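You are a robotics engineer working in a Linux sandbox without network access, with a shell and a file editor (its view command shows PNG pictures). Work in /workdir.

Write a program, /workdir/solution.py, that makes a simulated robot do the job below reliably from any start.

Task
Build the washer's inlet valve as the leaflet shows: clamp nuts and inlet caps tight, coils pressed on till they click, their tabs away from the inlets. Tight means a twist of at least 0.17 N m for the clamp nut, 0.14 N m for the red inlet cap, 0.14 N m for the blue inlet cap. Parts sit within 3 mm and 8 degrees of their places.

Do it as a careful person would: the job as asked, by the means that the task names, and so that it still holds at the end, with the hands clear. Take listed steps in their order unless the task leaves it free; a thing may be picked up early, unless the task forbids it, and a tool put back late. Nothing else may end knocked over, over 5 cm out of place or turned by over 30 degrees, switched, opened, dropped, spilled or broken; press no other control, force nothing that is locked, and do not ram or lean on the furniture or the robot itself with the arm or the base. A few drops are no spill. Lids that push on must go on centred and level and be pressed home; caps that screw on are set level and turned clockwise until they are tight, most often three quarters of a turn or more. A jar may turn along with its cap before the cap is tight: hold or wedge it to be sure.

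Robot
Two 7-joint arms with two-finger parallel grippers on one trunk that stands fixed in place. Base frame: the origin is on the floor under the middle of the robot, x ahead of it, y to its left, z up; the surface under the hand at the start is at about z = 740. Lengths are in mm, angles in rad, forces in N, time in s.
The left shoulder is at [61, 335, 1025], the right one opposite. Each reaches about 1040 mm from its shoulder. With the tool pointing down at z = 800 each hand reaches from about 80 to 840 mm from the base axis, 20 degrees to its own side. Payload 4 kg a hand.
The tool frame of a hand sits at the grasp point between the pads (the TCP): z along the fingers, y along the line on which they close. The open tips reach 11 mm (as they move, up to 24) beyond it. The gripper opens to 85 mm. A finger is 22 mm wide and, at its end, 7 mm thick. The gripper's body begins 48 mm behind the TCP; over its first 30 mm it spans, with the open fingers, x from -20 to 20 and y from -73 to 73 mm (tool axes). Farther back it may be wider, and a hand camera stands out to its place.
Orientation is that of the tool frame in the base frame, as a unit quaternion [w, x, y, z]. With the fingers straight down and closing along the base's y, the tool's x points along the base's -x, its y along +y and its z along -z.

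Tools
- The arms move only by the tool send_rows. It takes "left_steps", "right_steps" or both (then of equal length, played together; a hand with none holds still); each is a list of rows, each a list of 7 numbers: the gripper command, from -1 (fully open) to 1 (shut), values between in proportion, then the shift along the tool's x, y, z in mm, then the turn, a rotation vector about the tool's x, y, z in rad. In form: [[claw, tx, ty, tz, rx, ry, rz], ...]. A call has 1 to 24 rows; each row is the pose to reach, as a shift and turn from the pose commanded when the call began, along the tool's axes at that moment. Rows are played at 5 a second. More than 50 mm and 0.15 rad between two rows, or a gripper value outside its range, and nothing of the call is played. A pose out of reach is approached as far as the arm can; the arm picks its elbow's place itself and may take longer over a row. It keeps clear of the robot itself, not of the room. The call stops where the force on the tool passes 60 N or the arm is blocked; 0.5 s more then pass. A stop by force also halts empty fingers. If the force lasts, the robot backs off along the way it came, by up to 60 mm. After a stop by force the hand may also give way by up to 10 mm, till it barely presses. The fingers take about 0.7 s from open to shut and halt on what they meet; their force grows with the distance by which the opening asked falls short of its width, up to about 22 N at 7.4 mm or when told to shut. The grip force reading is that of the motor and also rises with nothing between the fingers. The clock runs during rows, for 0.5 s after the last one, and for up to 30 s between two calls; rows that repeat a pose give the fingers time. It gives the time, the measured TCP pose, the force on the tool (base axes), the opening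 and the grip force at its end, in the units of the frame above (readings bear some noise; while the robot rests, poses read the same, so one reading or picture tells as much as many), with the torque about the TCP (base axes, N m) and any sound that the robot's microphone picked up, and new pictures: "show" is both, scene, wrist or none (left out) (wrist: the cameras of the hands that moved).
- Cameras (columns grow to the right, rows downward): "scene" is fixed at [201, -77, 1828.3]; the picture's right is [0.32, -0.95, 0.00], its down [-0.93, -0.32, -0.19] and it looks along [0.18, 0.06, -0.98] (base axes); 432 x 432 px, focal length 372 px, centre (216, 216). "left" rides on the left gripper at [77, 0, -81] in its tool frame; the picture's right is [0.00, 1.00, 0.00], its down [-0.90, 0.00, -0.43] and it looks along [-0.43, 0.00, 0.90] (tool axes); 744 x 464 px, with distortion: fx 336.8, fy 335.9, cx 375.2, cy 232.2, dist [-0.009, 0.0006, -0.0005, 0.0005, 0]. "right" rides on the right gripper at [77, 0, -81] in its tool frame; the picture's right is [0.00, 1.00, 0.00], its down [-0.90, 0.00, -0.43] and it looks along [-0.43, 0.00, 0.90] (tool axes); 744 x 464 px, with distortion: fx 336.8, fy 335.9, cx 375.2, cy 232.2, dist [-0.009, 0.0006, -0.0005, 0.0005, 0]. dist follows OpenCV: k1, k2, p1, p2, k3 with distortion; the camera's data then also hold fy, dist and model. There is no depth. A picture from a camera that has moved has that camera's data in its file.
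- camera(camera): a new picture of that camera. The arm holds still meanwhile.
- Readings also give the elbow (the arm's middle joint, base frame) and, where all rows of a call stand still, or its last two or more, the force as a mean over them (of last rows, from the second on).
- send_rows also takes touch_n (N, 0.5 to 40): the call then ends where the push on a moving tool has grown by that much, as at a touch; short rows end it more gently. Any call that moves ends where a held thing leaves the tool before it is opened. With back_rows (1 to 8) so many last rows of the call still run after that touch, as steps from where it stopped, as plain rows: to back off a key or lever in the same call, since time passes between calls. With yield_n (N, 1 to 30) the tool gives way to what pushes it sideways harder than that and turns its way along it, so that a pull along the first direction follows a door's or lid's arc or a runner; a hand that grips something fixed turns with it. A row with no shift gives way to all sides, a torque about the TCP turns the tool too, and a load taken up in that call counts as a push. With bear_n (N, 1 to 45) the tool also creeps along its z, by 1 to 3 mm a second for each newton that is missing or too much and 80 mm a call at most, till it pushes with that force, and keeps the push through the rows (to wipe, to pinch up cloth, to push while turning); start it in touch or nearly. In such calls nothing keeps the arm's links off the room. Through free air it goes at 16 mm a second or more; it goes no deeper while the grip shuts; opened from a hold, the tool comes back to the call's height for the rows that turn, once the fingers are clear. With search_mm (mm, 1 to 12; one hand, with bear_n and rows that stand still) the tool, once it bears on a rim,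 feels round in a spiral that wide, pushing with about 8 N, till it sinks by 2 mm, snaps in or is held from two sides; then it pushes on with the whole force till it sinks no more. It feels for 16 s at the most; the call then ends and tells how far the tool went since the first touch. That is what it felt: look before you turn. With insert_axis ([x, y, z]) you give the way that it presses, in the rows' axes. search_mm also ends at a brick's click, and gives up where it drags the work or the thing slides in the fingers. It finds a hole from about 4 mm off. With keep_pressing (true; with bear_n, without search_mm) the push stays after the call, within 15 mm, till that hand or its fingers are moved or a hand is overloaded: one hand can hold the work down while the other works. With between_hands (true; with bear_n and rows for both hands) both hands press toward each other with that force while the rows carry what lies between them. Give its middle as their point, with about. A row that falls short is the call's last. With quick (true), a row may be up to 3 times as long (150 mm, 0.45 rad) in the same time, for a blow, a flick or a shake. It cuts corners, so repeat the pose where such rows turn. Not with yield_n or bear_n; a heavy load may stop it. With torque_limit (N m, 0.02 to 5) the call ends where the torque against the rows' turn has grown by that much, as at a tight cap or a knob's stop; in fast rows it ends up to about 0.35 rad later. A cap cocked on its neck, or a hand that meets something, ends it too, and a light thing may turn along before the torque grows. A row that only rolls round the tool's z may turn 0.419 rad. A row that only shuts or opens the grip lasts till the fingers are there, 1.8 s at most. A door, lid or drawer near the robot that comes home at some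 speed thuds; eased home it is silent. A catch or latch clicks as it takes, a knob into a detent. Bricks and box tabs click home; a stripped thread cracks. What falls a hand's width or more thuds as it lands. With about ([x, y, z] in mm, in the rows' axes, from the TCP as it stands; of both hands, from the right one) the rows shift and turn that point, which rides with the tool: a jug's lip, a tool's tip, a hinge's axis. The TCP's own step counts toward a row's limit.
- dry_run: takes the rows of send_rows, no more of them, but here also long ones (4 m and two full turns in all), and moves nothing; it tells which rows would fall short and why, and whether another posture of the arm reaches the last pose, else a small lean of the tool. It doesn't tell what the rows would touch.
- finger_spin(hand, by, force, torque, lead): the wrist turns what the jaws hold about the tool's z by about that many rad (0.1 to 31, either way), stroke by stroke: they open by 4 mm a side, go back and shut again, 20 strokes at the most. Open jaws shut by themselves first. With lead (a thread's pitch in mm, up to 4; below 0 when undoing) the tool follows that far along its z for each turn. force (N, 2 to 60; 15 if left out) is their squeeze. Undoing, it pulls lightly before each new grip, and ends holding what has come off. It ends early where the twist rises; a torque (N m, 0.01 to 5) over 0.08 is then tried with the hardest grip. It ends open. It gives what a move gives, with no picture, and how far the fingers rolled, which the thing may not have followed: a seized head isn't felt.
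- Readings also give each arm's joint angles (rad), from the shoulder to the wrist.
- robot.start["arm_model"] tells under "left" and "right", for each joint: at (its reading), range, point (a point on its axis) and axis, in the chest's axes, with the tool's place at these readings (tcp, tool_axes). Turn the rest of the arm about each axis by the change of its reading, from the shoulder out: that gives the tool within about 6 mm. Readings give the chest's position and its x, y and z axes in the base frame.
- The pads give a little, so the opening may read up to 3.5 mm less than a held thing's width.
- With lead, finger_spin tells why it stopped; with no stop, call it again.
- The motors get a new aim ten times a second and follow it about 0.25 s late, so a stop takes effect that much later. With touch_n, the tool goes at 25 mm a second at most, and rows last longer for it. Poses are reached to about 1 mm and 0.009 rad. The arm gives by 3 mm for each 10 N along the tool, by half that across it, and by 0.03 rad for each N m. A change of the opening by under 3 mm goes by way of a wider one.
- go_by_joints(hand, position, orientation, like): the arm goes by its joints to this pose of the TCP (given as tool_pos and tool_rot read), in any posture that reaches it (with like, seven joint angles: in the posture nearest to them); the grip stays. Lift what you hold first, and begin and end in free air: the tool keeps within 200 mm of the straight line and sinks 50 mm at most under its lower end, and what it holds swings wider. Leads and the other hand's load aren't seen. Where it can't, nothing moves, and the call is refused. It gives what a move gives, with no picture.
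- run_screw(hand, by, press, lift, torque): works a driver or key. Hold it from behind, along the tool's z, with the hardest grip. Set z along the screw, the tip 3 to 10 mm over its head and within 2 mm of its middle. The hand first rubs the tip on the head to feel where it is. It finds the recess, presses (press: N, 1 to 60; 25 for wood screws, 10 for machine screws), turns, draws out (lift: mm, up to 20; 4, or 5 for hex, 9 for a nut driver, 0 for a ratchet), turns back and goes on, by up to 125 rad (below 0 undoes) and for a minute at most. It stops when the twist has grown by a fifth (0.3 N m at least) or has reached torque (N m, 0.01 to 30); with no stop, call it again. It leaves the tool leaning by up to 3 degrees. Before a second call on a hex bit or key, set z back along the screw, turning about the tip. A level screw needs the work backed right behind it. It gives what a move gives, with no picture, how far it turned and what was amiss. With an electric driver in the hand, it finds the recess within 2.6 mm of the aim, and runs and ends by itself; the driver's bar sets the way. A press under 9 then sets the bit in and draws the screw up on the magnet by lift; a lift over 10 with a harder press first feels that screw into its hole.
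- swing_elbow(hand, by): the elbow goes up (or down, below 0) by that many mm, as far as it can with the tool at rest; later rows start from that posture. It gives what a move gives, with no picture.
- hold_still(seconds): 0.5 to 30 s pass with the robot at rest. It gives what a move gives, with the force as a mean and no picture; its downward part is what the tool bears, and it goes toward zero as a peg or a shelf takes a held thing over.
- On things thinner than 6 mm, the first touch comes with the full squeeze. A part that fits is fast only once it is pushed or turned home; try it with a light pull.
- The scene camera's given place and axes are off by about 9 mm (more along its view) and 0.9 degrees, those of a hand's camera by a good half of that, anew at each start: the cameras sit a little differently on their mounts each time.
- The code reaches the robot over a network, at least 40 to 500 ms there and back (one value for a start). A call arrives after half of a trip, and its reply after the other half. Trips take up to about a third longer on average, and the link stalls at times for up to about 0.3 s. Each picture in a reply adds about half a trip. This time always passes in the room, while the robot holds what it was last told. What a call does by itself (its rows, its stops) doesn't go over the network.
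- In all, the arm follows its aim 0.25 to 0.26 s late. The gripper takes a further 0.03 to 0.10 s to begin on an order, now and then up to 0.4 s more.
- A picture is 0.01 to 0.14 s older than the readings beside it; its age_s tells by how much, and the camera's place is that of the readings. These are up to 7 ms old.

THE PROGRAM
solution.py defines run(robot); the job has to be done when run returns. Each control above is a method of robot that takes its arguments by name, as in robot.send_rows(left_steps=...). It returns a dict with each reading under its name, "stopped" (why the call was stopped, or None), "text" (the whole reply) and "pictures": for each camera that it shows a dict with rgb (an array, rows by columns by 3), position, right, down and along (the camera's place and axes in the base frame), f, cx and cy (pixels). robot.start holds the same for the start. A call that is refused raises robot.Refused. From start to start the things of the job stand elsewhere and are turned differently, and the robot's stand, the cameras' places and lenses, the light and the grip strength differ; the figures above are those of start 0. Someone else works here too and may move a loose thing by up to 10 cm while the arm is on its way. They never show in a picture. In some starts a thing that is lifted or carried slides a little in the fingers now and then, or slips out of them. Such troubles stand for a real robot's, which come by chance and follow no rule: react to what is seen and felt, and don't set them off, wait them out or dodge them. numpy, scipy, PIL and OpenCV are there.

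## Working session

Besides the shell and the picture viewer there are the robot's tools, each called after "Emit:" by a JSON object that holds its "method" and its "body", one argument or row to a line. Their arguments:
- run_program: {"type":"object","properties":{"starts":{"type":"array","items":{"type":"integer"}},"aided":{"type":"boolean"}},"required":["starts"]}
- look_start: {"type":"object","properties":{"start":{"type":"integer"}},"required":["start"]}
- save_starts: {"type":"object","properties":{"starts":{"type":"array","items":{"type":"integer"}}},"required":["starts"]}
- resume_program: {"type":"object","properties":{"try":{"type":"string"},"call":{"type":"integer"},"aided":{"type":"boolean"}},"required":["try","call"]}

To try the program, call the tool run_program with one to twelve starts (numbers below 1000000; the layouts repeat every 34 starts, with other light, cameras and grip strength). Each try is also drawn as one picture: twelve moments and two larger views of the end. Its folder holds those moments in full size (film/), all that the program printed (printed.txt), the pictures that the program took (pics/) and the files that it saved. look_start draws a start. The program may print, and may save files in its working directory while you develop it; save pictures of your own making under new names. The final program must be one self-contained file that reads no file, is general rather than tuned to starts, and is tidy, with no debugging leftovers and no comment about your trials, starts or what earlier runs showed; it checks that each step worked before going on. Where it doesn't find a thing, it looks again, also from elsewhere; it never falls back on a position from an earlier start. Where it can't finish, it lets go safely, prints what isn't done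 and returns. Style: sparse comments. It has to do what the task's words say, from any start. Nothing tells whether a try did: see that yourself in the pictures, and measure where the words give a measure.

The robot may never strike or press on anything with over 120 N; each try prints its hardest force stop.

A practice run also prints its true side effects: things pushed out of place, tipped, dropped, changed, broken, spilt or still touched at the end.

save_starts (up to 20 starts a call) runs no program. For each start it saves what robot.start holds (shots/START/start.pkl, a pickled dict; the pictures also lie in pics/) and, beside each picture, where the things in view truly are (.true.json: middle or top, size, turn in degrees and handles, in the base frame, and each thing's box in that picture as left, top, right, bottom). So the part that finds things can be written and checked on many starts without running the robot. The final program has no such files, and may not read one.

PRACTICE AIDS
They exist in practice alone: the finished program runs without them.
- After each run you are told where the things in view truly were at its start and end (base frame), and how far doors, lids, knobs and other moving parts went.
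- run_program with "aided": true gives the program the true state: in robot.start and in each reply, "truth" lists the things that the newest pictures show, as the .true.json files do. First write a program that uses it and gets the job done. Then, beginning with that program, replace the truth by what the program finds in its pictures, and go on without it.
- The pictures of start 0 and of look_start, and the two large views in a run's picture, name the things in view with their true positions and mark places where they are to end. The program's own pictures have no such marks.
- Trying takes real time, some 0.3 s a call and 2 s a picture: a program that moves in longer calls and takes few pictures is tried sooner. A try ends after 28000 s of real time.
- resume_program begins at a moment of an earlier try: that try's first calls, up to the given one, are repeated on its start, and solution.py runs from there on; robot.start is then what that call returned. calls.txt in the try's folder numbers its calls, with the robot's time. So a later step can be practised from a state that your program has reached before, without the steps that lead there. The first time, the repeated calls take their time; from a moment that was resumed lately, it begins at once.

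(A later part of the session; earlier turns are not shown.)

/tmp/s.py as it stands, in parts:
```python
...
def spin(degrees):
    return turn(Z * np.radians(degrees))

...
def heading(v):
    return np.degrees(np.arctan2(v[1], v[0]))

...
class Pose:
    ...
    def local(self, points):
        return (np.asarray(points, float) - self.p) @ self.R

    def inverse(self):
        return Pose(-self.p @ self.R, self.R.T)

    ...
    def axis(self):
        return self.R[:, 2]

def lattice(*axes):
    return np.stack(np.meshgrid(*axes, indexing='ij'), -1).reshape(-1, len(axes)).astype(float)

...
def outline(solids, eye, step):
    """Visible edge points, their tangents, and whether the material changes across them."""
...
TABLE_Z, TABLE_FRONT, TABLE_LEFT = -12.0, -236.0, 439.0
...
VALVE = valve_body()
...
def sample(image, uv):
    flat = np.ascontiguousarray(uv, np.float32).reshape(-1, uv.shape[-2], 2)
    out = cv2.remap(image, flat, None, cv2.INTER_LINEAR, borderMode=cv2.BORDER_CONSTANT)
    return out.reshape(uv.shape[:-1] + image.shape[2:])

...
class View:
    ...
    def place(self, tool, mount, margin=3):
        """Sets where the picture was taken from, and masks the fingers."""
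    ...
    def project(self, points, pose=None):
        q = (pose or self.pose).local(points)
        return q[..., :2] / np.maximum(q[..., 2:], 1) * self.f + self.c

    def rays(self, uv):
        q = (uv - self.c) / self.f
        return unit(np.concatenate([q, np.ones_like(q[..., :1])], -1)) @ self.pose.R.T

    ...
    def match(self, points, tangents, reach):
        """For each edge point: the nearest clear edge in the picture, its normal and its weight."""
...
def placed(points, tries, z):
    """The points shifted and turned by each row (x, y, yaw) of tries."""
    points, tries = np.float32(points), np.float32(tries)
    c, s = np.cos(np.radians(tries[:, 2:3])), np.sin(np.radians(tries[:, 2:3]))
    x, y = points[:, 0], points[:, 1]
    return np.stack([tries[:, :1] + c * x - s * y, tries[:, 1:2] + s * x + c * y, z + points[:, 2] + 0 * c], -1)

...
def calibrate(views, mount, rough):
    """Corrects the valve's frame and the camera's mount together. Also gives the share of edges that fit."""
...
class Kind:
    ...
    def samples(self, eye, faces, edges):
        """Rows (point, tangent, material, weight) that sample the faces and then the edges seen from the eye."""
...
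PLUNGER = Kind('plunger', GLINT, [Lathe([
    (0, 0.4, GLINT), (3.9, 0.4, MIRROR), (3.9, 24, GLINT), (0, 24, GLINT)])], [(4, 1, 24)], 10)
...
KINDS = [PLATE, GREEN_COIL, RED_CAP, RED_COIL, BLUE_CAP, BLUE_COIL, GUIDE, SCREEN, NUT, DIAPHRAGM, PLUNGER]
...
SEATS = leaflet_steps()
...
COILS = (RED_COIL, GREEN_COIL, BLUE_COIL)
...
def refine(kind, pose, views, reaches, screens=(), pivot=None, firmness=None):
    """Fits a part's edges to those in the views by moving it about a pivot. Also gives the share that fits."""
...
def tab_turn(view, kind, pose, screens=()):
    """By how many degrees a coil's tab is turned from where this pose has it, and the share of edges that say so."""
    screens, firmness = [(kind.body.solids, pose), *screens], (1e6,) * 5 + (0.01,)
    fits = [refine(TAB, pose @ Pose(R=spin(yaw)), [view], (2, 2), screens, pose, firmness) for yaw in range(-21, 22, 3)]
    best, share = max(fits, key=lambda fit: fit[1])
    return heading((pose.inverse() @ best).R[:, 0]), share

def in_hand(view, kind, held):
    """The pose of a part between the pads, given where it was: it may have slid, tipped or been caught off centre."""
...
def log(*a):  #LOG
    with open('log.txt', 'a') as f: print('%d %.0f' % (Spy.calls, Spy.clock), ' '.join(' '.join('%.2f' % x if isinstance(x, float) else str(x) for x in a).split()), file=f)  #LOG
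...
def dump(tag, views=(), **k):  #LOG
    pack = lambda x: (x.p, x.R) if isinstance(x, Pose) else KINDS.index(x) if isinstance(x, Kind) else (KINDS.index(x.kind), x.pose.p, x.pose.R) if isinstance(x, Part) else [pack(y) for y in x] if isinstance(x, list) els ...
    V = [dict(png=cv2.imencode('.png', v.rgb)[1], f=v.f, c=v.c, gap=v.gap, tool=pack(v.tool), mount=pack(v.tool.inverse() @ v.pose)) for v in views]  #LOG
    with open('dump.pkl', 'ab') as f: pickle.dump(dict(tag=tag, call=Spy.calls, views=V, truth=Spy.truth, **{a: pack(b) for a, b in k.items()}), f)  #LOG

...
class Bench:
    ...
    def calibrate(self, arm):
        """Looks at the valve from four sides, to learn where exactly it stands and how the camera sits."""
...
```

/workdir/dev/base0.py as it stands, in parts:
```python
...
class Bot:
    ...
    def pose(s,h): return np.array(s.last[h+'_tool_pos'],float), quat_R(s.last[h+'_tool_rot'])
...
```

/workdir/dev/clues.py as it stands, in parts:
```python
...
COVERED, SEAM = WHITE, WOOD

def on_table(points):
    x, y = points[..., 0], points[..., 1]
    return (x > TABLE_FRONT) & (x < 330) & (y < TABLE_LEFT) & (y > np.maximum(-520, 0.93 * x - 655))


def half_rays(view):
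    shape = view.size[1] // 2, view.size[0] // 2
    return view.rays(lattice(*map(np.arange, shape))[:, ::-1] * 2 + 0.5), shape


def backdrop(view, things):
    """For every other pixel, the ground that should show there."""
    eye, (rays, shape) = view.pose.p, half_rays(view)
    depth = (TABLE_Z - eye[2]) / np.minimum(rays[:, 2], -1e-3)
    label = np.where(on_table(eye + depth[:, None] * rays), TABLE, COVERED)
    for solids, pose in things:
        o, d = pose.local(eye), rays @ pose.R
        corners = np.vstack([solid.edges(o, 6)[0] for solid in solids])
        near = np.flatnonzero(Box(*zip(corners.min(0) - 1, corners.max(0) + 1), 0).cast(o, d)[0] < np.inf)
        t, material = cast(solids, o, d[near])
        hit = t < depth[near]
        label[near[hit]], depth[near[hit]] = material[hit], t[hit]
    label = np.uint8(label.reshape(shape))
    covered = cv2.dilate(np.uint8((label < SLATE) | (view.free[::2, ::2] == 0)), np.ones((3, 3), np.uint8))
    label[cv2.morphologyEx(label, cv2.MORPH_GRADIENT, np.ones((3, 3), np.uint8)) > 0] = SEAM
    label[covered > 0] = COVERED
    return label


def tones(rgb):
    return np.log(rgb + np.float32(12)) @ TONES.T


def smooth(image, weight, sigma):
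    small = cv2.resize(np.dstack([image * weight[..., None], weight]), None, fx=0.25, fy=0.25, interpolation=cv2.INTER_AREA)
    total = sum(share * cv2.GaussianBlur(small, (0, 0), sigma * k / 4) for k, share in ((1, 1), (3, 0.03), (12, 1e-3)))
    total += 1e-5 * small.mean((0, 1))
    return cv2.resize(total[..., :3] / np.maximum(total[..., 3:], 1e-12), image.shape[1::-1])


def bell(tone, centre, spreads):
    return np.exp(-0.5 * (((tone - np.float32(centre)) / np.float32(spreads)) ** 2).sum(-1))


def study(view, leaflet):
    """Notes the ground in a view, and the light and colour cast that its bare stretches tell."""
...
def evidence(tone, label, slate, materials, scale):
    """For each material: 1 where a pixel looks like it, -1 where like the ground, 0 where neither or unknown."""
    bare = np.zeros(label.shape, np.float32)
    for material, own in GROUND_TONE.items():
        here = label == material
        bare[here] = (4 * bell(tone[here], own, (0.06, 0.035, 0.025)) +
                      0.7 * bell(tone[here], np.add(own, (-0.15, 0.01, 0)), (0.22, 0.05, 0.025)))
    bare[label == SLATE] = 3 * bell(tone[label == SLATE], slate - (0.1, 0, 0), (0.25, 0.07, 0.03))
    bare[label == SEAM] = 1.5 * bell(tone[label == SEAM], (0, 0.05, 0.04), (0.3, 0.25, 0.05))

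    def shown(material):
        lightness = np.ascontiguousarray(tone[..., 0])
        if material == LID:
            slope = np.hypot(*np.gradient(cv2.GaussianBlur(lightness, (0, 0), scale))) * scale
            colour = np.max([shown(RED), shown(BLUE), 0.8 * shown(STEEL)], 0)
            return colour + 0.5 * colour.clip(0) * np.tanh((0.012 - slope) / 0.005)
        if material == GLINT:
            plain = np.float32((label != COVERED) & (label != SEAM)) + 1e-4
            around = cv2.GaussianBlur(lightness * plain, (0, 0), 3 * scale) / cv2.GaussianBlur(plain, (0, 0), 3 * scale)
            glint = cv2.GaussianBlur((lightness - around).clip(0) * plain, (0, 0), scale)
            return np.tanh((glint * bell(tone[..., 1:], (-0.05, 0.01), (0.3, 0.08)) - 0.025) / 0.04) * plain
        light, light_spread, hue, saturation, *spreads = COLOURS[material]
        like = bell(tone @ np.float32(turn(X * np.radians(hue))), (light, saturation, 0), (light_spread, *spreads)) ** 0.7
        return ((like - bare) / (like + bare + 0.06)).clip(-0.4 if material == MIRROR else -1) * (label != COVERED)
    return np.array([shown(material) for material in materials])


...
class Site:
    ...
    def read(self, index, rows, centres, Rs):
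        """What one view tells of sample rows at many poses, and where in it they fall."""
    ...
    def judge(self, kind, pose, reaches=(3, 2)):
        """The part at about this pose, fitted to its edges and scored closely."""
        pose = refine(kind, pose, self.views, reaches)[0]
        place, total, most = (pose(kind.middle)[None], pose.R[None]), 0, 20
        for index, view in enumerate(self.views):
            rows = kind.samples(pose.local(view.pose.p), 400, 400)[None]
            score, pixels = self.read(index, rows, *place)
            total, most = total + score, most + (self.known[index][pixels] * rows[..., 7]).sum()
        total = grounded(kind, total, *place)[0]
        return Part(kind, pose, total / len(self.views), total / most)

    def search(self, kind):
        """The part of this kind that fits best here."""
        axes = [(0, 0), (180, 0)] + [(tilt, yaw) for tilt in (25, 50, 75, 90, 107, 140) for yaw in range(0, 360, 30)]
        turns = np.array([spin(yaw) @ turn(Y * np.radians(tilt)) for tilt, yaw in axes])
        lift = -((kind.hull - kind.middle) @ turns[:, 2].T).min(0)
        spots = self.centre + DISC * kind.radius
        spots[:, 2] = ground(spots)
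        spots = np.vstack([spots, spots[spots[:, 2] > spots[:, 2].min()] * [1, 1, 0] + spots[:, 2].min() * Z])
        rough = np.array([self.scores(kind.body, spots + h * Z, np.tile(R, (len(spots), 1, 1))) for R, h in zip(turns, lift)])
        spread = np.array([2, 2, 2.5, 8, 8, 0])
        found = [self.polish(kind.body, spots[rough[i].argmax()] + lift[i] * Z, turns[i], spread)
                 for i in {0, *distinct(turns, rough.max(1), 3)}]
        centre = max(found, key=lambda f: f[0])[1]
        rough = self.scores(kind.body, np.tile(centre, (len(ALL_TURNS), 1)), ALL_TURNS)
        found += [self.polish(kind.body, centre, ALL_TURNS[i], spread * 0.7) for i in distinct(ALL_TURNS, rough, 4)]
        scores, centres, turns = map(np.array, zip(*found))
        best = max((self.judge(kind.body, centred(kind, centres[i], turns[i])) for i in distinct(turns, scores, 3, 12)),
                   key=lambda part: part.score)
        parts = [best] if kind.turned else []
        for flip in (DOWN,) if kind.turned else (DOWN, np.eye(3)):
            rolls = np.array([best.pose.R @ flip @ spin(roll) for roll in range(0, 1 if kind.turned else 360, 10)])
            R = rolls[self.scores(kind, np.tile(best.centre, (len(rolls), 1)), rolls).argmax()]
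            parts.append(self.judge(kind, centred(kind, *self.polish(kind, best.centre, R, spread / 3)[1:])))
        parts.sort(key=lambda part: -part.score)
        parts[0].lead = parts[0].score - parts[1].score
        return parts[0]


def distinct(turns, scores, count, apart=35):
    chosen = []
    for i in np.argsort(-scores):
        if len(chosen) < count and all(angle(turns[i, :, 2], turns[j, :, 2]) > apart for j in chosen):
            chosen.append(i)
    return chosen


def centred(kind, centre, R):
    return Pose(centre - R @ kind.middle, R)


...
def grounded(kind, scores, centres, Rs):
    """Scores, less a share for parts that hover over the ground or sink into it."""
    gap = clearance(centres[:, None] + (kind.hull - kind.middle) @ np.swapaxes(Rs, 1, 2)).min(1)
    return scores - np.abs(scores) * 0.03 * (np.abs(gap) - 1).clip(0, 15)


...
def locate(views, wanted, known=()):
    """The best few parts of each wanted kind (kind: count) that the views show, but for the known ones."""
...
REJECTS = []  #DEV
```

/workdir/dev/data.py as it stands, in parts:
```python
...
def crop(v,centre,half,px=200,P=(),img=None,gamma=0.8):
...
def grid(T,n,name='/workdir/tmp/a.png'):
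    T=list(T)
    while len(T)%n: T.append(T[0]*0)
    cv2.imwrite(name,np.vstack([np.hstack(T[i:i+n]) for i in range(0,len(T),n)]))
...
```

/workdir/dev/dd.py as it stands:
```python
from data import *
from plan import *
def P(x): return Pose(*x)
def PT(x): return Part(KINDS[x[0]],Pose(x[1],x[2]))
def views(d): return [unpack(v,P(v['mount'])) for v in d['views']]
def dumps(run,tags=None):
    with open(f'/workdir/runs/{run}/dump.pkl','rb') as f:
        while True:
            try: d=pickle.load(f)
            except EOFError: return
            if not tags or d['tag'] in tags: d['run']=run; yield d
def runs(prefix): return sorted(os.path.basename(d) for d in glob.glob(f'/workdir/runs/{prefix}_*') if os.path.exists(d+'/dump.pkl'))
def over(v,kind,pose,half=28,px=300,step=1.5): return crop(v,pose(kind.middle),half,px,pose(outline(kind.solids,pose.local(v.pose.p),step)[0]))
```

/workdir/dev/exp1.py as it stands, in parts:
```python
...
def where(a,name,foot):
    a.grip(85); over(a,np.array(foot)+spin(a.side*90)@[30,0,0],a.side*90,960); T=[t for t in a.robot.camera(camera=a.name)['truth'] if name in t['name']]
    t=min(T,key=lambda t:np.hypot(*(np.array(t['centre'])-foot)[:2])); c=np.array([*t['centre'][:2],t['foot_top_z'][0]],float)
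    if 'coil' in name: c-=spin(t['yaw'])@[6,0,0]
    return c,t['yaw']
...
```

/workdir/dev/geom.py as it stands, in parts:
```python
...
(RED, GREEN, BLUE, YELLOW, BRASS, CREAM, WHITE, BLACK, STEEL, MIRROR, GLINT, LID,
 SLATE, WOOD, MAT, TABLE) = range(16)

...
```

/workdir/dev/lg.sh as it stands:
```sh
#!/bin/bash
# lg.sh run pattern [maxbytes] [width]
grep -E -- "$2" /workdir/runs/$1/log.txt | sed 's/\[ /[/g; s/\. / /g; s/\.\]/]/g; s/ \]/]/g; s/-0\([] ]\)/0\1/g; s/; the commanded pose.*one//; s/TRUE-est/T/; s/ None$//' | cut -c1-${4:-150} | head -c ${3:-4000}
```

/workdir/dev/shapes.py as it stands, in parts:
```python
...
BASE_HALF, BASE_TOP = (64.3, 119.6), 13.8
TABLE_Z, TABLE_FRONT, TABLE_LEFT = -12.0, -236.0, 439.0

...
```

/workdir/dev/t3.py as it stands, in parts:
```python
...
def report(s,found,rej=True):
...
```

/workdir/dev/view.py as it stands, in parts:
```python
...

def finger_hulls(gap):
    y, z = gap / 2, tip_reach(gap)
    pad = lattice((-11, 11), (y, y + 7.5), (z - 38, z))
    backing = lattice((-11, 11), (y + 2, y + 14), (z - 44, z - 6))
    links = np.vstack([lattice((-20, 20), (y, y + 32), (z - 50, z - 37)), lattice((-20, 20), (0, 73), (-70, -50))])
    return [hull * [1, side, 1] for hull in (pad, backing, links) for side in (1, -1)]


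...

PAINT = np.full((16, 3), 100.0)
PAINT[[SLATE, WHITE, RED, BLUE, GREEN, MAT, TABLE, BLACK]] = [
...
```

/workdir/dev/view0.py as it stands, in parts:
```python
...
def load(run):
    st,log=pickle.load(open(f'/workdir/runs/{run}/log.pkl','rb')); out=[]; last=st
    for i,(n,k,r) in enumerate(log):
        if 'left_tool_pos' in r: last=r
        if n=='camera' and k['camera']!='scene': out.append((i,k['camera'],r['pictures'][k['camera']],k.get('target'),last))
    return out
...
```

```bash
cd /workdir/dev && cat t2.py; cat > recal.py <<'E'
from dd import *
out={}
for r in runs('016'):
    d=next(dumps(r,['survey'])); V=views(d); C=[]
    groups={}
    for v,raw in zip(V,d['views']): groups.setdefault(tuple(raw['mount'][0].round(2)),(P(raw['mount']),[]))[1].append(v)
    for key,(m,vs) in groups.items():
        ch,m2,fit=calibrate(vs,m,False)
        out[r,key]=((ch.p,ch.R),(m2.p,m2.R))
        for v in vs: v.place(ch.inverse()@v.tool,m2)
        e=[]
        for nm,pts,t in (('front',lattice([TABLE_FRONT],np.arange(-450,430,8),[TABLE_Z]),Y),('left',lattice(np.arange(-220,200,8),[TABLE_LEFT],[TABLE_Z]),X)):
            o=[]
            for v in vs:
                f,n,w=v.match(pts,np.tile(t,(len(pts),1)),8); ok=(w>.9)
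                if ok.sum()>5:
                    ra=v.rays(f[ok]); q=v.pose.p+ra*((TABLE_Z-v.pose.p[2])/ra[:,2])[:,None]; o.append(q)
            if o:
                q=np.vstack(o); k=0 if nm=='front' else 1; e.append((nm,np.percentile(q[:,k],[25,50,75]).round(1)))
        print(r,'ch',ch.p.round(1),round(heading(ch.R[:,0]),2),'fit %.2f'%fit,*e)
pickle.dump(out,open('recal.pkl','wb'))
E
python3 recal.py | sed 's/array//g'
```

```text
from data import *
from clues import *
import pickle,os
def studied(s):
    S=survey(s); V=[v for h in S for v in S[h][2][1:]]
    f=f'../tmp/st{s}.pkl'
    if os.path.exists(f):
        for v,a in zip(V,pickle.load(open(f,'rb'))): v.label,v.light,v.slate=a
    else:
        for v in V: study(v,LF[s])
        pickle.dump([(v.label,v.light,v.slate) for v in V],open(f,'wb'))
    return V
if __name__=='__main__':
    T=[]
    for s in (19,33,28,7):
        V=studied(s); t=time.time()
        g=lattice(np.arange(-250,240,2.5),np.arange(-470,450,2.5),[0]).reshape(196,-1,3); g[...,2]=ground(g)
        spots=np.float32([g+h*Z for h in (4,11,18,25)])
        m=vote(V,spots,list(COLOURS),0.8).max(0); print(time.time()-t)
        im=cv2.applyColorMap(np.uint8((m+1)*127),cv2.COLORMAP_VIRIDIS); im=cv2.resize(im,None,fx=2,fy=2)
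        for t in truth(s): cv2.circle(im,(int((t['c'][1]+470)*.8),int((t['c'][0]+250)*.8)),16,(0,0,255) if 'plunger' in t['name'] and 'guide' not in t['name'] else (255,255,255))
        T.append(im)
    grid(T,2)
016_start1 ch [ 1.2 -0.6  0.9] -0.29 fit 0.67 ('front', ([-236. , -235.9, -235.6]))
016_start1 ch [-1.7 -4.9 -0.6] 0.43 fit 0.58 ('front', ([-236.8, -236.5, -236.1])) ('left', ([439.3, 439.5, 439.8]))
016_start10 ch [ 1.9 -5.  -2.7] 0.46 fit 0.74 ('front', ([-235.4, -235.2, -235.1]))
016_start10 ch [-9.1 -0.5  3.5] 0.46 fit 0.59 ('front', ([-236.8, -236.3, -236. ])) ('left', ([439.1, 439.4, 439.7]))
016_start11 ch [3.8 5.2 3.4] 0.48 fit 0.67 ('front', ([-235.7, -235.4, -235.1]))
016_start11 ch [ 6.5 14.7 -4.8] -0.0 fit 0.62 ('front', ([-236. , -235.5, -235.1])) ('left', ([439.3, 439.4, 439.5]))
016_start2 ch [ 5.7 12.4 -3.4] 0.31 fit 0.72 ('front', ([-235.8, -235.6, -235.5]))
016_start2 ch [4.9 8.  0.3] 0.43 fit 0.69 ('front', ([-236. , -235.8, -235.7])) ('left', ([439.4, 439.6, 439.8]))
016_start3 ch [0.3 3.1 0.1] -0.39 fit 0.70 ('front', ([-236. , -235.7, -235.5]))
016_start3 ch [-3.3 -1.9 -1.1] 0.22 fit 0.71 ('front', ([-235.6, -235.4, -235.4])) ('left', ([439.1, 439.2, 439.4]))
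016_start5 ch [-0.2 -2.9 -2.1] -0.05 fit 0.72 ('front', ([-235.9, -235.7, -235.6]))
016_start5 ch [ 0.4 -7.6  2.2] -0.17 fit 0.72 ('front', ([-235.7, -235.6, -235.4])) ('left', ([439.1, 439.2, 439.4]))
016_start6 ch [-0.6  8.2  0.1] -0.19 fit 0.72 ('front', ([-235.7, -235.5, -235.4]))
016_start6 ch [ 3.   1.2 -0.6] -0.06 fit 0.73 ('front', ([-235.6, -235.5, -235.3])) ('left', ([439.3, 439.4, 439.6]))
016_start7 ch [-3.   0.6  0.6] 0.02 fit 0.74 ('front', ([-235.7, -235.5, -235.3]))
016_start7 ch [-6.9 -2.1 -0.6] 0.12 fit 0.68 ('front', ([-235.8, -235.6, -235.4])) ('left', ([439.5, 439.6, 439.7]))
016_start8 ch [ 5.9 -3.  -1. ] 0.27 fit 0.72 ('front', ([-235.7, -235.5, -235.1]))
016_start8 ch [ 0.1 -0.4  0.8] 0.28 fit 0.72 ('front', ([-235.6, -235.5, -235.3])) ('left', ([439.3, 439.5, 439.6]))
016_start9 ch [ -0.2 -10.3  -2.6] 0.15 fit 0.71 ('front', ([-235.6, -235.4, -235.3]))
016_start9 ch [-4.1  1.8  0. ] 0.3 fit 0.70 ('front', ([-235.8, -235.7, -235.6])) ('left', ([439.4, 439.4, 439.5]))
```

```bash
cd /workdir/dev && python3 - <<'E'
import re
def sub(f,a,b,n=1):
    s=open(f).read(); assert s.count(a)>=1,(f,a); open(f,'w').write(s.replace(a,b) if n==0 else s.replace(a,b,n))
sub('geom.py'," SLATE, WOOD, MAT, TABLE) = range(16)"," SLATE, WOOD, FLOOR, MAT, TABLE) = range(17)")
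sub('view.py',"np.full((16, 3), 100.0)","np.full((TABLE + 1, 3), 100.0)")
sub('shapes.py',"-12.0, -236.0, 439.0","-12.0, -235.6, 439.4")
sub('clues.py','''def on_table(points):
    x, y = points[..., 0], points[..., 1]
    return (x > TABLE_FRONT) & (x < 330) & (y < TABLE_LEFT) & (y > np.maximum(-520, 0.93 * x - 655))
''','''def level_ground(points):
    """What shows at some points of the table top's plane."""
    x, y = points[..., 0], points[..., 1]
    return np.select([(x < TABLE_FRONT) | (y > TABLE_LEFT), (x > 330) | (y < np.maximum(-520, 0.93 * x - 655))],
                     [FLOOR, COVERED], TABLE)
''')
sub('clues.py',"label = np.where(on_table(eye + depth[:, None] * rays), TABLE, COVERED)","label = level_ground(eye + depth[:, None] * rays)")
E
cat > sv.py <<'E'
from dd import *
RC=pickle.load(open('recal.pkl','rb'))
def sviews(r):
    d=next(dumps(r,['survey'])); V=views(d)
    for v,raw in zip(V,d['views']):
        ch,m=RC[r,tuple(raw['mount'][0].round(2))]; v.place(P(ch).inverse()@v.tool,P(m)); study(v,P(d['leaflet']))
    return V
E
cat > tq.py <<'E'
from sv import *
T=[]
for r in runs('016'):
    V=sviews(r); S=[]
    for v in V:
        rays,shape=half_rays(v); q=(v.pose.p+rays*((TABLE_Z-v.pose.p[2])/np.minimum(rays[:,2],-1e-3))[:,None]).reshape(*shape,3)
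        near=(v.label==FLOOR)&(q[...,0]>TABLE_FRONT-25)&(q[...,1]<TABLE_LEFT+25)
        S.append((tones(cv2.resize(v.rgb,shape[::-1],interpolation=cv2.INTER_AREA))-v.light)[near])
    S=np.vstack(S); print(r,len(S),*np.percentile(S,[5,50,95],axis=0).T)
    if len(T)<6: T+= [cv2.resize(V[i].rgb[::-1,::-1,::-1],None,fx=.55,fy=.55) for i in (1,13,22)]
grid(T,3)
E
python3 tq.py
```

```text
016_start1 58355 [-1.5  -1.23 -0.19] [0.   0.06 0.37] [-0.04  0.    0.03]
016_start10 57937 [-1.38 -0.45 -0.21] [-0.05  0.12  0.25] [-0.02  0.01  0.02]
016_start11 52338 [-1.62 -0.38 -0.11] [0.06 0.15 0.19] [-0.02  0.01  0.02]
016_start2 58830 [-1.42 -0.4  -0.19] [-0.04  0.16  0.27] [-0.02  0.01  0.03]
016_start3 62922 [-1.36 -0.39 -0.12] [-0.06  0.1   0.4 ] [-0.03  0.01  0.02]
016_start5 54612 [-1.34 -0.42 -0.17] [-0.03  0.12  0.4 ] [-0.04  0.01  0.02]
016_start6 63939 [-1.47 -0.4  -0.07] [-0.03  0.09  0.37] [-0.03  0.    0.02]
016_start7 59049 [-1.28 -0.51 -0.15] [-0.05  0.16  0.38] [-0.03  0.01  0.03]
016_start8 56128 [-1.46 -0.47 -0.09] [-0.03  0.14  0.39] [-0.03  0.01  0.02]
016_start9 62263 [-1.47 -0.42 -0.07] [-0.03  0.1   0.37] [-0.03  0.    0.02]
```

View /workdir/tmp/a.png

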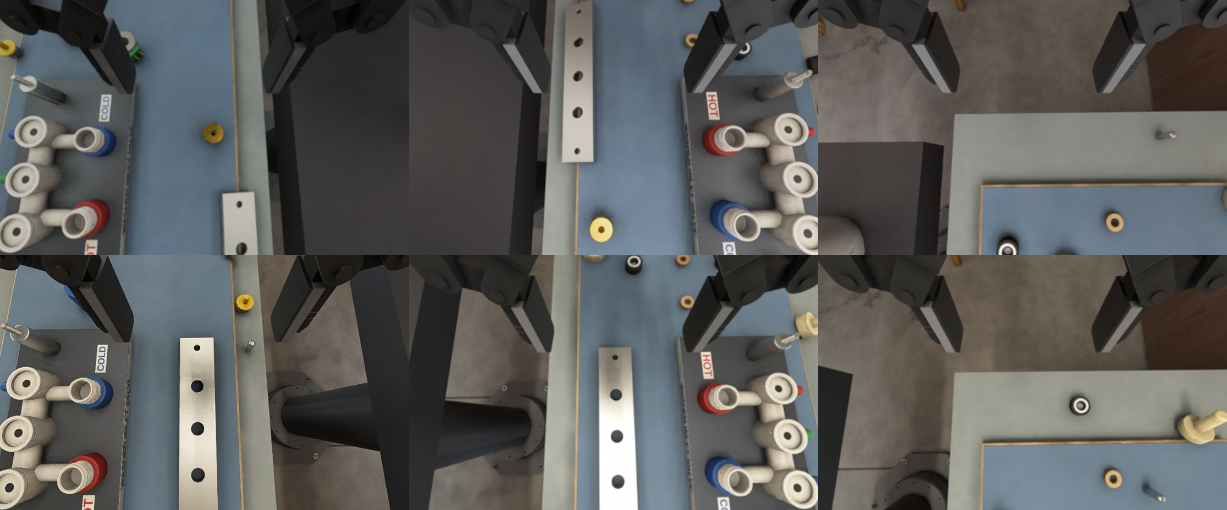

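```bash
cd /workdir/dev && cat > sub.py <<'E'
def sub(f,a,b,n=1):
    s=open(f).read(); assert s.count(a)>=1,(f,a); assert n==0 or s.count(a)==1,('many',f,a); open(f,'w').write(s.replace(a,b))
E
python3 - <<'E'
from sub import sub
sub('clues.py','''    bare[label == SEAM] = 1.5 * bell(tone[label == SEAM], (0, 0.05, 0.04), (0.3, 0.25, 0.05))
''','''    bare[label == SEAM] = 1.5 * bell(tone[label == SEAM], (0, 0.05, 0.04), (0.3, 0.25, 0.05))
    bare[label == FLOOR] = 1.3 * bell(tone[label == FLOOR], (-0.75, 0.12, 0.005), (0.6, 0.17, 0.03))
''')
sub('clues.py','''            plain = np.float32((label != COVERED) & (label != SEAM)) + 1e-4
            around = cv2.GaussianBlur(lightness * plain, (0, 0), 3 * scale) / cv2.GaussianBlur(plain, (0, 0), 3 * scale)
            glint = cv2.GaussianBlur((lightness - around).clip(0) * plain, (0, 0), scale)
            return np.tanh((glint * bell(tone[..., 1:], (-0.05, 0.01), (0.3, 0.08)) - 0.025) / 0.04) * plain
''','''            plain, glint = (label != COVERED) & (label != SEAM), 0
            for region in (np.float32(plain & side) + 1e-4 for side in (label == FLOOR, label != FLOOR)):
                around = blurred(lightness * region, 3 * scale) / blurred(region, 3 * scale)
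                glint += blurred((lightness - around).clip(0) * region, scale)
            return np.tanh((glint * bell(tone[..., 1:], (-0.05, 0.01), (0.3, 0.08)) - 0.025) / 0.04) * plain
''')
sub('clues.py','''        place, total, most = (pose(kind.middle)[None], pose.R[None]), 0, 20
        for index, view in enumerate(self.views):
            rows = kind.samples(pose.local(view.pose.p), 400, 400)[None]
            score, pixels = self.read(index, rows, *place)
            total, most = total + score, most + (self.known[index][pixels] * rows[..., 7]).sum()
        total = grounded(kind, total, *place)[0]
''','''        # A long edge looks much like a lying plunger, but goes on beyond its ends.
        shifts = (0, 26, -26) if kind is PLUNGER and abs(pose.axis[2]) < 0.6 else (0,)
        place, total, most = (pose(kind.middle + np.outer(shifts, Z)), np.array([pose.R for _ in shifts])), 0, 20
        for index, view in enumerate(self.views):
            rows = np.tile(kind.samples(pose.local(view.pose.p), 400, 400), (len(shifts), 1, 1))
            score, pixels = self.read(index, rows, *place)
            total, most = total + score, most + self.known[index][pixels][0] @ rows[0, :, 7]
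        total = grounded(kind, total - total[1:].max(initial=0), *place)[0]
''')
sub('clues.py',"for i in {0, *distinct(turns, rough.max(1), 3)}]","for i in sorted({0, *distinct(turns, rough.max(1), 3)})]")
sub('clues.py','''        best = max((self.judge(kind.body, centred(kind, centres[i], turns[i])) for i in distinct(turns, scores, 3, 12)),
                   key=lambda part: part.score)
''','''        best = max((self.judge(kind.body, centred(kind, centres[i], turns[i])) for i in {0, *distinct(turns, scores, 3, 12)}),
                   key=lambda part: part.score)
''')
import re
for f in ('clues.py','view.py'):
    s=open(f).read()
    # cv2.GaussianBlur(a, (0, 0), s) -> blurred(a, s)
    s=s.replace('cv2.GaussianBlur(','blurred(').replace(', (0, 0), ',', ')
    open(f,'w').write(s)
sub('view.py','''def finger_hulls(gap):''','''def blurred(image, sigma):
    return cv2.GaussianBlur(image, (0, 0), sigma)


def finger_hulls(gap):''')
E
grep -n "blurred" view.py clues.py | cut -c1-170
cat > t4.py <<'E'
from sv import *
import clues
from t3 import report
for s in map(int,sys.argv[1:]):
    V=sviews('016_start%d'%s); t=time.time(); clues.REJECTS.clear()
    found=locate(V,{k:sum(q.kind is k for q in SEATS) for k in KINDS})
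    print('==',s,len(found),'%.0fs'%(time.time()-t),[(int(p.score),round(p.fit,2)) for p in found if p.kind is PLUNGER]); print('\n'.join(report(s,found)),flush=True)
E
python3 t4.py 1 2 3 5 6 > /tmp/o1 2>&1 & python3 t4.py 7 8 9 10 11 > /tmp/o2 2>&1; wait; cat /tmp/o1 /tmp/o2 | sed 's/  */ /g; s/\. / /g; s/\.\]/]/g; s/np.float[0-9]*//g' | head -c 5000
```

```text
view.py:25:def blurred(image, sigma):
view.py:132:    image = np.dstack([blurred(np.log(view.rgb + np.float32(15)), blur), view.free])
clues.py:55:    total = sum(share * blurred(small, sigma * k / 4) for k, share in ((1, 1), (3, 0.03), (12, 1e-3)))
clues.py:110:            slope = np.hypot(*np.gradient(blurred(lightness, scale))) * scale
clues.py:116:                around = blurred(lightness * region, 3 * scale) / blurred(region, 3 * scale)
clues.py:117:                glint += blurred((lightness - around).clip(0) * region, scale)
clues.py:127:    tone = blurred(tone, 0.7)
clues.py:130:    usual = blurred(np.float32(maps.max(0)), 3 * scale)
clues.py:166:            self.maps.append(np.float32([blurred(m, 0.8) for m in maps]))
clues.py:282:            layer += weight * sample(blurred(np.float32(image), 0.8), uv)
clues.py:362:            best = blurred(best, 0.5 if kind is PLUNGER else 2)
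== 1 19 47s [(74, (0.2)), (73, (0.23)), (46, (0.1))]
!! filter screen [ -91 -312 13] tilt 6/0 d 1.1 sc 672 fit 0.74 lead 368
plunger [ 27 406 -0] tilt 0/0 d 0.9 sc 75 fit 0.20 lead 1
!! plunger [117 -17 -9] tilt 100/90 d 1.5 sc 46 fit 0.10 lead 0
false: plunger [-240 -62] -5 -0.02, diaphragm [-238 -126] -14 -0.02
== 2 19 41s [(151, (0.43)), (133, (0.39)), (130, (0.38))]
false: plunger guide [ 52 263] 345 0.19, blue inlet cap [ 38 262] 254 0.11
== 3 19 39s [(127, (0.35)), (111, (0.34)), (73, (0.21))]
plunger [-227 266 0] tilt 179/0 d 0.3 sc 74 fit 0.21 lead 1
false: plunger [173 441] 72 0.19, plunger [153 438] 13 0.05
== 5 19 41s [(135, (0.41)), (127, (0.36)), (87, (0.24))]
!! green coil [133 -16 1] tilt 84/90 d 0.8 sc 754 fit 0.43 lead 267
false: plunger [146 442] 23 0.15, plunger [ 46 -44] 4 0.08
== 6 19 45s [(136, (0.4)), (133, (0.4)), (121, (0.35))]
false: plunger [176 442] 60 0.16, plunger [ 196 -446] 6 0.11
== 7 19 45s [(141, (0.4)), (110, (0.29)), (88, (0.24))]
!! plunger [112 71 -0] tilt 173/0 d 1.2 sc 88 fit 0.24 lead 0
false: plunger [150 441] 12 0.04, plunger [-241 -5] -6 -0.02
== 8 19 45s [(131, (0.38)), (118, (0.37)), (66, (0.19))]
plunger [-185 358 -1] tilt 0/0 d 1.4 sc 67 fit 0.19 lead 1
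false: green coil [-90 174] 175 0.10, diaphragm [-110 -362] 90 0.17
== 9 19 44s [(127, (0.36)), (86, (0.24)), (75, (0.21))]
plunger [149 118 -0] tilt 1/0 d 0.2 sc 75 fit 0.21 lead 0
false: plunger [196 441] 38 0.14, plunger [35 12] 5 0.08
== 10 19 40s [(136, (0.39)), (124, (0.34)), (74, (0.22))]
plunger [ 98 243 12] tilt 1/0 d 0.8 sc 75 fit 0.22 lead 0
false: plunger [ 55 376] 22 0.14, plunger [152 442] 21 0.07
== 11 19 45s [(141, (0.41)), (140, (0.42)), (120, (0.38))]
false: plunger [ 195 -448] 39 0.31, plunger [-65 -38] -13 -0.04
```

```bash
cd /workdir/dev && ./lg.sh 016_start7 '^(7[6-9][0-9]|80[0-9]) ' 2500; cat > tq.py <<'E'
from dd import *
T=[]
for r in ('016_start7','016_start5'):
  for d in dumps(r,['held']):
    k=KINDS[d['kind']]; h=P(d['held'])
    if k in COILS and h.axis[2]<-.99:
        v=views(d)[0]; q,s=in_hand(v,k,h); y,s2=tab_turn(v,k,v.tool@q); print(r,d['call'],k.name,round(y,1),round(s2,2),round(heading(q.R[:,0])))
        c=(v.tool@q)([14,0,16])
        T+= [crop(v,c,22,300),crop(v,c,22,300,(v.tool@q@Pose(R=spin(y)))(outline(k.solids,(v.tool@q@Pose(R=spin(y))).local(v.pose.p),1.5)[0]))]
grid(T,4)
E
python3 tq.py
```

```text
761 1769 touch green coil [0.1 0.4 1.6] entry 27.70 F [-0.1 0.3 0.2]
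762 1771 ! send_rows None snap
762 1771 press 5 {} [-0.1 0.2 0.5] F [-3.5 -2.6 5.8] snap
767 1778 verify green coil share 0.80 [-0.1 0 0] (np.float64(1.8521768180738851), np.float64(0.7388537748638639)) T [0 -0.1 0.2] tilt 0
767 1778 == seat 14 blue coil
773 1788 measure blue coil [-85.8 -264 13.1] tilt 1 sc 1357 fit 0.69 lead 111 last 0.69 shift [0 0.4 0] T [0.5 0 -0.2] tilt 0
777 1798 grasp right gap 30.00 of 30 err [0.1 -1.8 0.6] lean 1 F [0.9 -0.3 0.5] rest
781 1804 held blue coil share 0.75 shift [-0.4 0 0] [0 0 0] gap 30.00 T [0.3 0.6 0.9] tilt 0
781 1804 tab 11.97 0.55
789 1819 touch blue coil [0 -0.7 3.3] entry 27.70 F [0.3 1 -0.8]
790 1821 ! send_rows None snap
790 1821 press 5 {} [0 -0.2 0.2] F [1.5 2.6 2.6] snap
795 1829 verify blue coil share 0.77 [-0.4 0.1 0] (np.float64(-12.291739799762338), np.float64(0.6978246612445942)) T [0 -1.1 0.2] tilt 0
795 1829 == seat 15 filter screen
801 1840 measure filter screen [-79.7 -212.3 12.4] tilt 1 sc 616 fit 0.67 lead 373 last 0.72 shift [-0.1 0.2 0.6] T [0.3 0.2 -0.5] tilt 0
805 1850 grasp right gap 7.00 of 6.80 err [-0.9 0 -0.3] lean 0 F [0.1 -0.7 -0.2] rest
809 1856 held filter screen share 0.90 shift [-0.6 0 -0.3] [0 0 0] gap 7.00 T [0.6 0.7 0.2] tilt 1
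016_start7 663 red coil -0.6 0.73 -180
016_start7 712 red coil 0.5 0.55 0
016_start7 753 green coil -0.2 0.55 0
016_start7 781 blue coil 12.0 0.55 0
016_start5 653 red coil -2.8 0.62 0
016_start5 760 green coil -4.6 0.63 0
016_start5 788 blue coil -2.7 0.55 0
```

View /workdir/tmp/a.png

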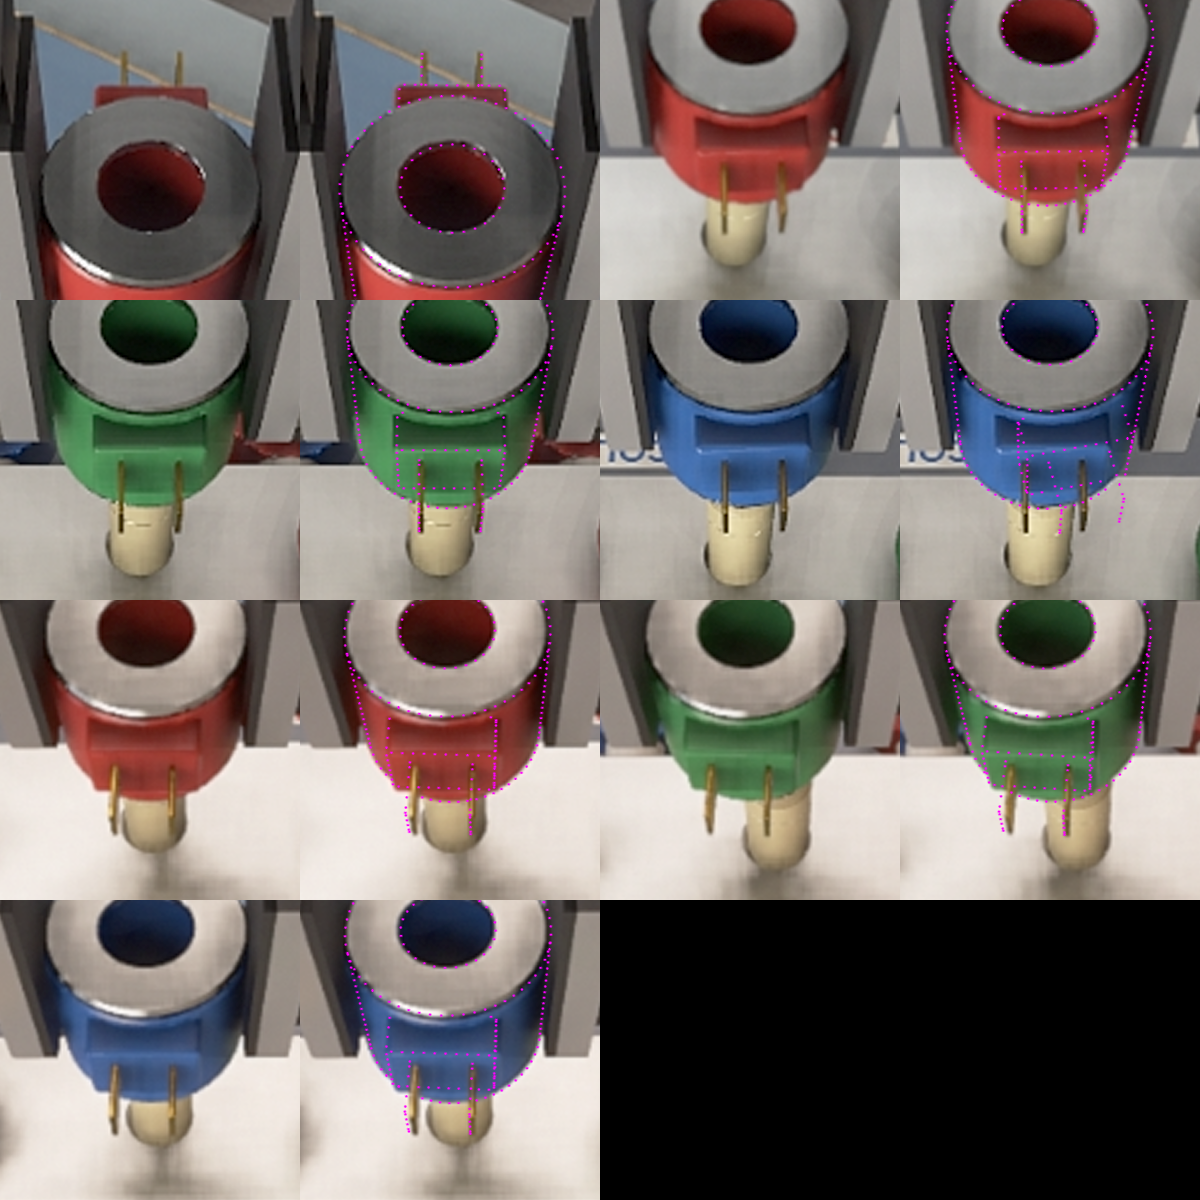

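```bash
cd /workdir/dev && cat > tq.py <<'E'
from dd import *
w=lambda a:(a+180)%360-180
def tab2(view, pose):
    spades = lattice((-1.6, 0, 1.6), (-4.35, 4.35), np.arange(20, 26.6), np.arange(15, 21))
    spades = np.c_[spades[:, 2], spades[:, 0] + spades[:, 1], spades[:, 3]]
    yaws = np.arange(-30, 30.1, 0.5)
    tone = np.log(sample(view.rgb, view.project(pose(placed(spades, np.outer(yaws, Z), 0)))) + np.float32(12))
    yellow = (tone[..., :2].min(-1) - tone[..., 2]).clip(0).reshape(len(yaws), 3, 2, -1).mean(-1)
    each = yellow[:, 1] - (yellow[:, 0] + yellow[:, 2]) / 2
    score = each.mean(1) + each.min(1)
    far=np.abs(yaws-yaws[score.argmax()])>5
    return yaws[score.argmax()], score.max(), score[far].max()
for r in runs('016')+runs('015')+runs('014'):
  o=[]
  for d in dumps(r,['held','verify']):
    if d['tag']=='held':
        k=KINDS[d['kind']]; h=P(d['held'])
        if not(k in COILS and h.axis[2]<-.99 and h.R[0,0]>.5): continue
        v=views(d)[0]; pose=v.tool@in_hand(v,k,h)[0]
    else:
        p=PT(d['seat']); k=p.kind
        if k not in COILS: continue
        v=views(d)[0]; pose=refine(k, p.pose, [v], (4, 3, 2), [(VALVE,Pose())], firmness=(1, 1, 1e3, 30, 30, 1e6))[0]
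    t=[t for t in d['truth'] if t['name'].split()[0]==k.name.split()[0] and 'coil' in t['name']]
    tr=w(t[0]['yaw']+90-heading((P(d['frame'])@pose).R[:,0])) if t else 0
    y,s,s2=tab2(v,pose); o.append('%s%s %.1f|%.1f %.2f/%.2f'%(d['tag'][0],k.name[0],y-tr,tab_turn(v,k,pose)[0]-tr,s,s2))
  print(r[:3]+r[9:],'; '.join(o))
E
python3 tq.py
```

```text
0161 hr -0.0|-0.8 0.50/0.08; vr 0.3|0.7 0.31/0.06; hg -0.8|-0.6 0.58/0.09; vg 0.3|-0.1 0.42/0.06; hb -0.7|-1.0 0.20/0.04; vb 0.3|1.0 0.26/0.06
01610 
01611 hr -1.0|-0.6 0.71/0.10; vr 0.0|-0.6 0.51/0.08; hg -1.4|-2.4 0.88/0.18; vg -1.0|0.3 0.58/0.10; hb -1.7|-2.2 0.41/0.04; vb -1.0|0.3 0.41/0.08
0162 hr -0.6|-0.6 0.53/0.10; vr 0.1|-0.4 0.51/0.10; hg -0.4|-1.8 0.70/0.13; vg -0.4|-1.3 0.45/0.10; hb -2.3|-12.6 0.37/0.10; hb -0.6|-1.1 0.33/0.06; vb 0.1|-0.3 0.47/0.10
0163 hr 0.4|0.4 0.68/0.06; vr 0.4|0.1 0.51/0.09; hg 1.3|1.2 0.95/0.08; vg 0.4|0.3 0.46/0.06
0165 hr -0.7|-1.5 0.70/0.11; vr -0.5|-0.1 0.43/0.07; hg -1.3|-2.3 0.71/0.10; vg 0.0|0.4 0.54/0.08; hb -0.5|-1.7 0.46/0.06; vb 0.0|0.4 0.48/0.09
0166 hr -0.0|0.5 0.77/0.12; vr 0.2|0.1 0.52/0.10; hg -0.4|-0.4 0.93/0.14; vg 0.7|0.1 0.52/0.08; hb -0.7|-1.0 0.37/0.04; vb -0.3|-0.3 0.41/0.09
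0167 hr -0.7|-0.7 0.64/0.11; vr 0.4|-1.0 0.48/0.08; hg -0.1|-0.3 0.89/0.12; vg 0.5|0.1 0.57/0.08; hb -0.4|10.1 0.38/0.08; vb 0.5|-1.3 0.39/0.07
0168 
0169 hr 0.1|-0.2 0.87/0.13; vr 0.3|0.2 0.52/0.08; hg -0.2|-0.3 1.15/0.13; vg 0.3|0.5 0.55/0.07; hb -0.2|-0.4 0.31/0.04; vb -0.2|-0.2 0.41/0.08
0140 vr 0.2|1.8 0.14/0.04; vg 0.7|0.8 0.10/0.03; hb 0.1|0.8 0.26/0.04; vb 0.2|0.7 0.43/0.08
01411 
01419 vr 0.3|-1.8 0.19/0.04; vg -0.7|1.4 0.23/0.06; vb -0.2|-1.3 0.09/0.03
0144 hr 0.9|0.8 0.62/0.09; vr 0.1|0.2 0.58/0.11; vg -1.0|-0.5 0.17/0.04; hb 0.4|0.8 0.30/0.04; vb -0.4|0.1 0.47/0.09
```

```bash
cd /workdir/dev && for s in 1 2 5 6 7 9 11; do echo "-- $s"; ./lg.sh 016_start$s 'SETBACK' 700 90; done; n=$(grep -n 'did not stay' ../runs/016_start1/log.txt | head -1 | cut -d: -f1); sed -n "$((n-12)),$((n+16))p" ../runs/016_start1/log.txt | sed 's/\[ /[/g; s/\. / /g; s/\.\]/]/g; s/; the commanded pose.*one//; s/TRUE-est/T/' | cut -c1-140
```

```text
-- 1
315 425 SETBACK the plunger is no longer where it was seen
332 452 SETBACK the plunger is no longer where it was seen
572 804 SETBACK the plunger guide did not stay on its seat
-- 2
506 735 SETBACK the clamp nut slipped out of the fingers
613 1086 SETBACK stopped in row 11 (right hand): the held thing left the tool
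825 1596 SETBACK stopped in row 12 (right hand): the held thing left the tool
-- 5
-- 6
117 187 SETBACK the diaphragm was not caught as meant
-- 7
683 1618 SETBACK the red coil is no longer where it was seen
-- 9
159 214 SETBACK stopped in row 13 (left hand): the held thing left the tool
775 1453 SETBACK the filter screen was not caught as meant
-- 11
517 732 touch plunger guide [-0.5 -0.1 0.1] entry 14.30 F [-0.4 0.1 0.8]
518 734 press 5 {} [-0.1 -0.3 0.1] F [-0.4 1.7 5.1]
524 740 verify plunger guide share 0.65 [-0 -0.3 0 ] T [-0.3 0.2 1.6] tilt 0
535 752 feel plunger guide 1.55
536 754 == seat 8 plunger guide
542 763 measure plunger guide [94.8 330.7 21.1] tilt 0 sc 974 fit 0.59 lead 969 last 0.55 shift [0.2 0.9 -0.3] T [-0.3 0.2 1.4] tilt 0
546 770 grasp left gap 12.80 of 13.00 err [0.6 -0.1 0.9] lean 0 F [-0.1 -0.2 -0.6] rest None
550 776 held plunger guide share 0.63 shift [-0.3 0 0 ] [-0 0 -0] gap 12.80 T [-0.1 -0.5 1.3] tilt 0
558 786 touch plunger guide [-0.8 0.2 0.4] entry 14.30 F [-0.3 0.4 0.1]
559 788 press 5 {} [-0.3 -0.3 0.4] F [-0.6 1.3 5 ]
563 792 verify plunger guide share 0.66 [-0 -0.9 0 ] T [0.2 -0.8 1.6] tilt 0
571 802 feel plunger guide 1.85
572 804 SETBACK the plunger guide did not stay on its seat
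580 813 feel plunger guide 1.65
581 815 == seat 9 retainer plate
593 836 measure retainer plate [-192.9 127.3 -0.8] tilt 16 sc 3764 fit 0.31 lead 0 last 0.22 shift [2.5 2.4 0 ] T [-2.5 -3.3 1.3] tilt 18
597 844 grasp right gap 41.20 of 40.80 err [-0.1 -0.1 0.1] lean 17 F [-0.7 -0.3 1.8] rest None
601 849 held retainer plate share 0.71 shift [-0.6 0 0.3] [0.1 -0 -0 ] gap 41.20 T [0.1 0.1 0.4] tilt 1
609 861 touch retainer plate [-0.6 -0.4 -0.3] entry 27.95 F [0.2 -0.3 -2.2]
610 863 press 5 {} [-0.5 -0.1 -0.5] F [1.9 -2.1 2.8]
615 868 verify retainer plate share 0.86 [-0.2 0.6 0 ] T [-1 -0.1 -0.5] tilt 0
626 882 feel retainer plate -0.67
627 884 == seat 10 clamp nut
633 893 measure clamp nut [-165.2 -49.1 9.7] tilt 3 sc 888 fit 0.78 lead 512 last 0.78 shift [0.2 0.9 -0 ] T [0.5 -2.6 0.8] tilt 0
637 900 grasp right gap 24.90 of 24.60 err [-0.6 0.2 -0.9] lean 0 F [-0.2 0.2 -0.2] rest None
641 905 held clamp nut share 0.84 shift [0.1 0 0 ] [0 -0 0] gap 24.90 T [0.4 -0.3 -0.1] tilt 0
646 912 touch clamp nut [0.4 -0.1 0.2] entry 5.50 F [0.6 -0.6 1.1]
647 914 press 5 {} [0.4 -0.1 0.2] F [-1.8 -3.9 4.2]
648 923 spin [0.2 1.8 2.3] 2.50 total 2.50 38.00 [0.1 0 0.3]
```

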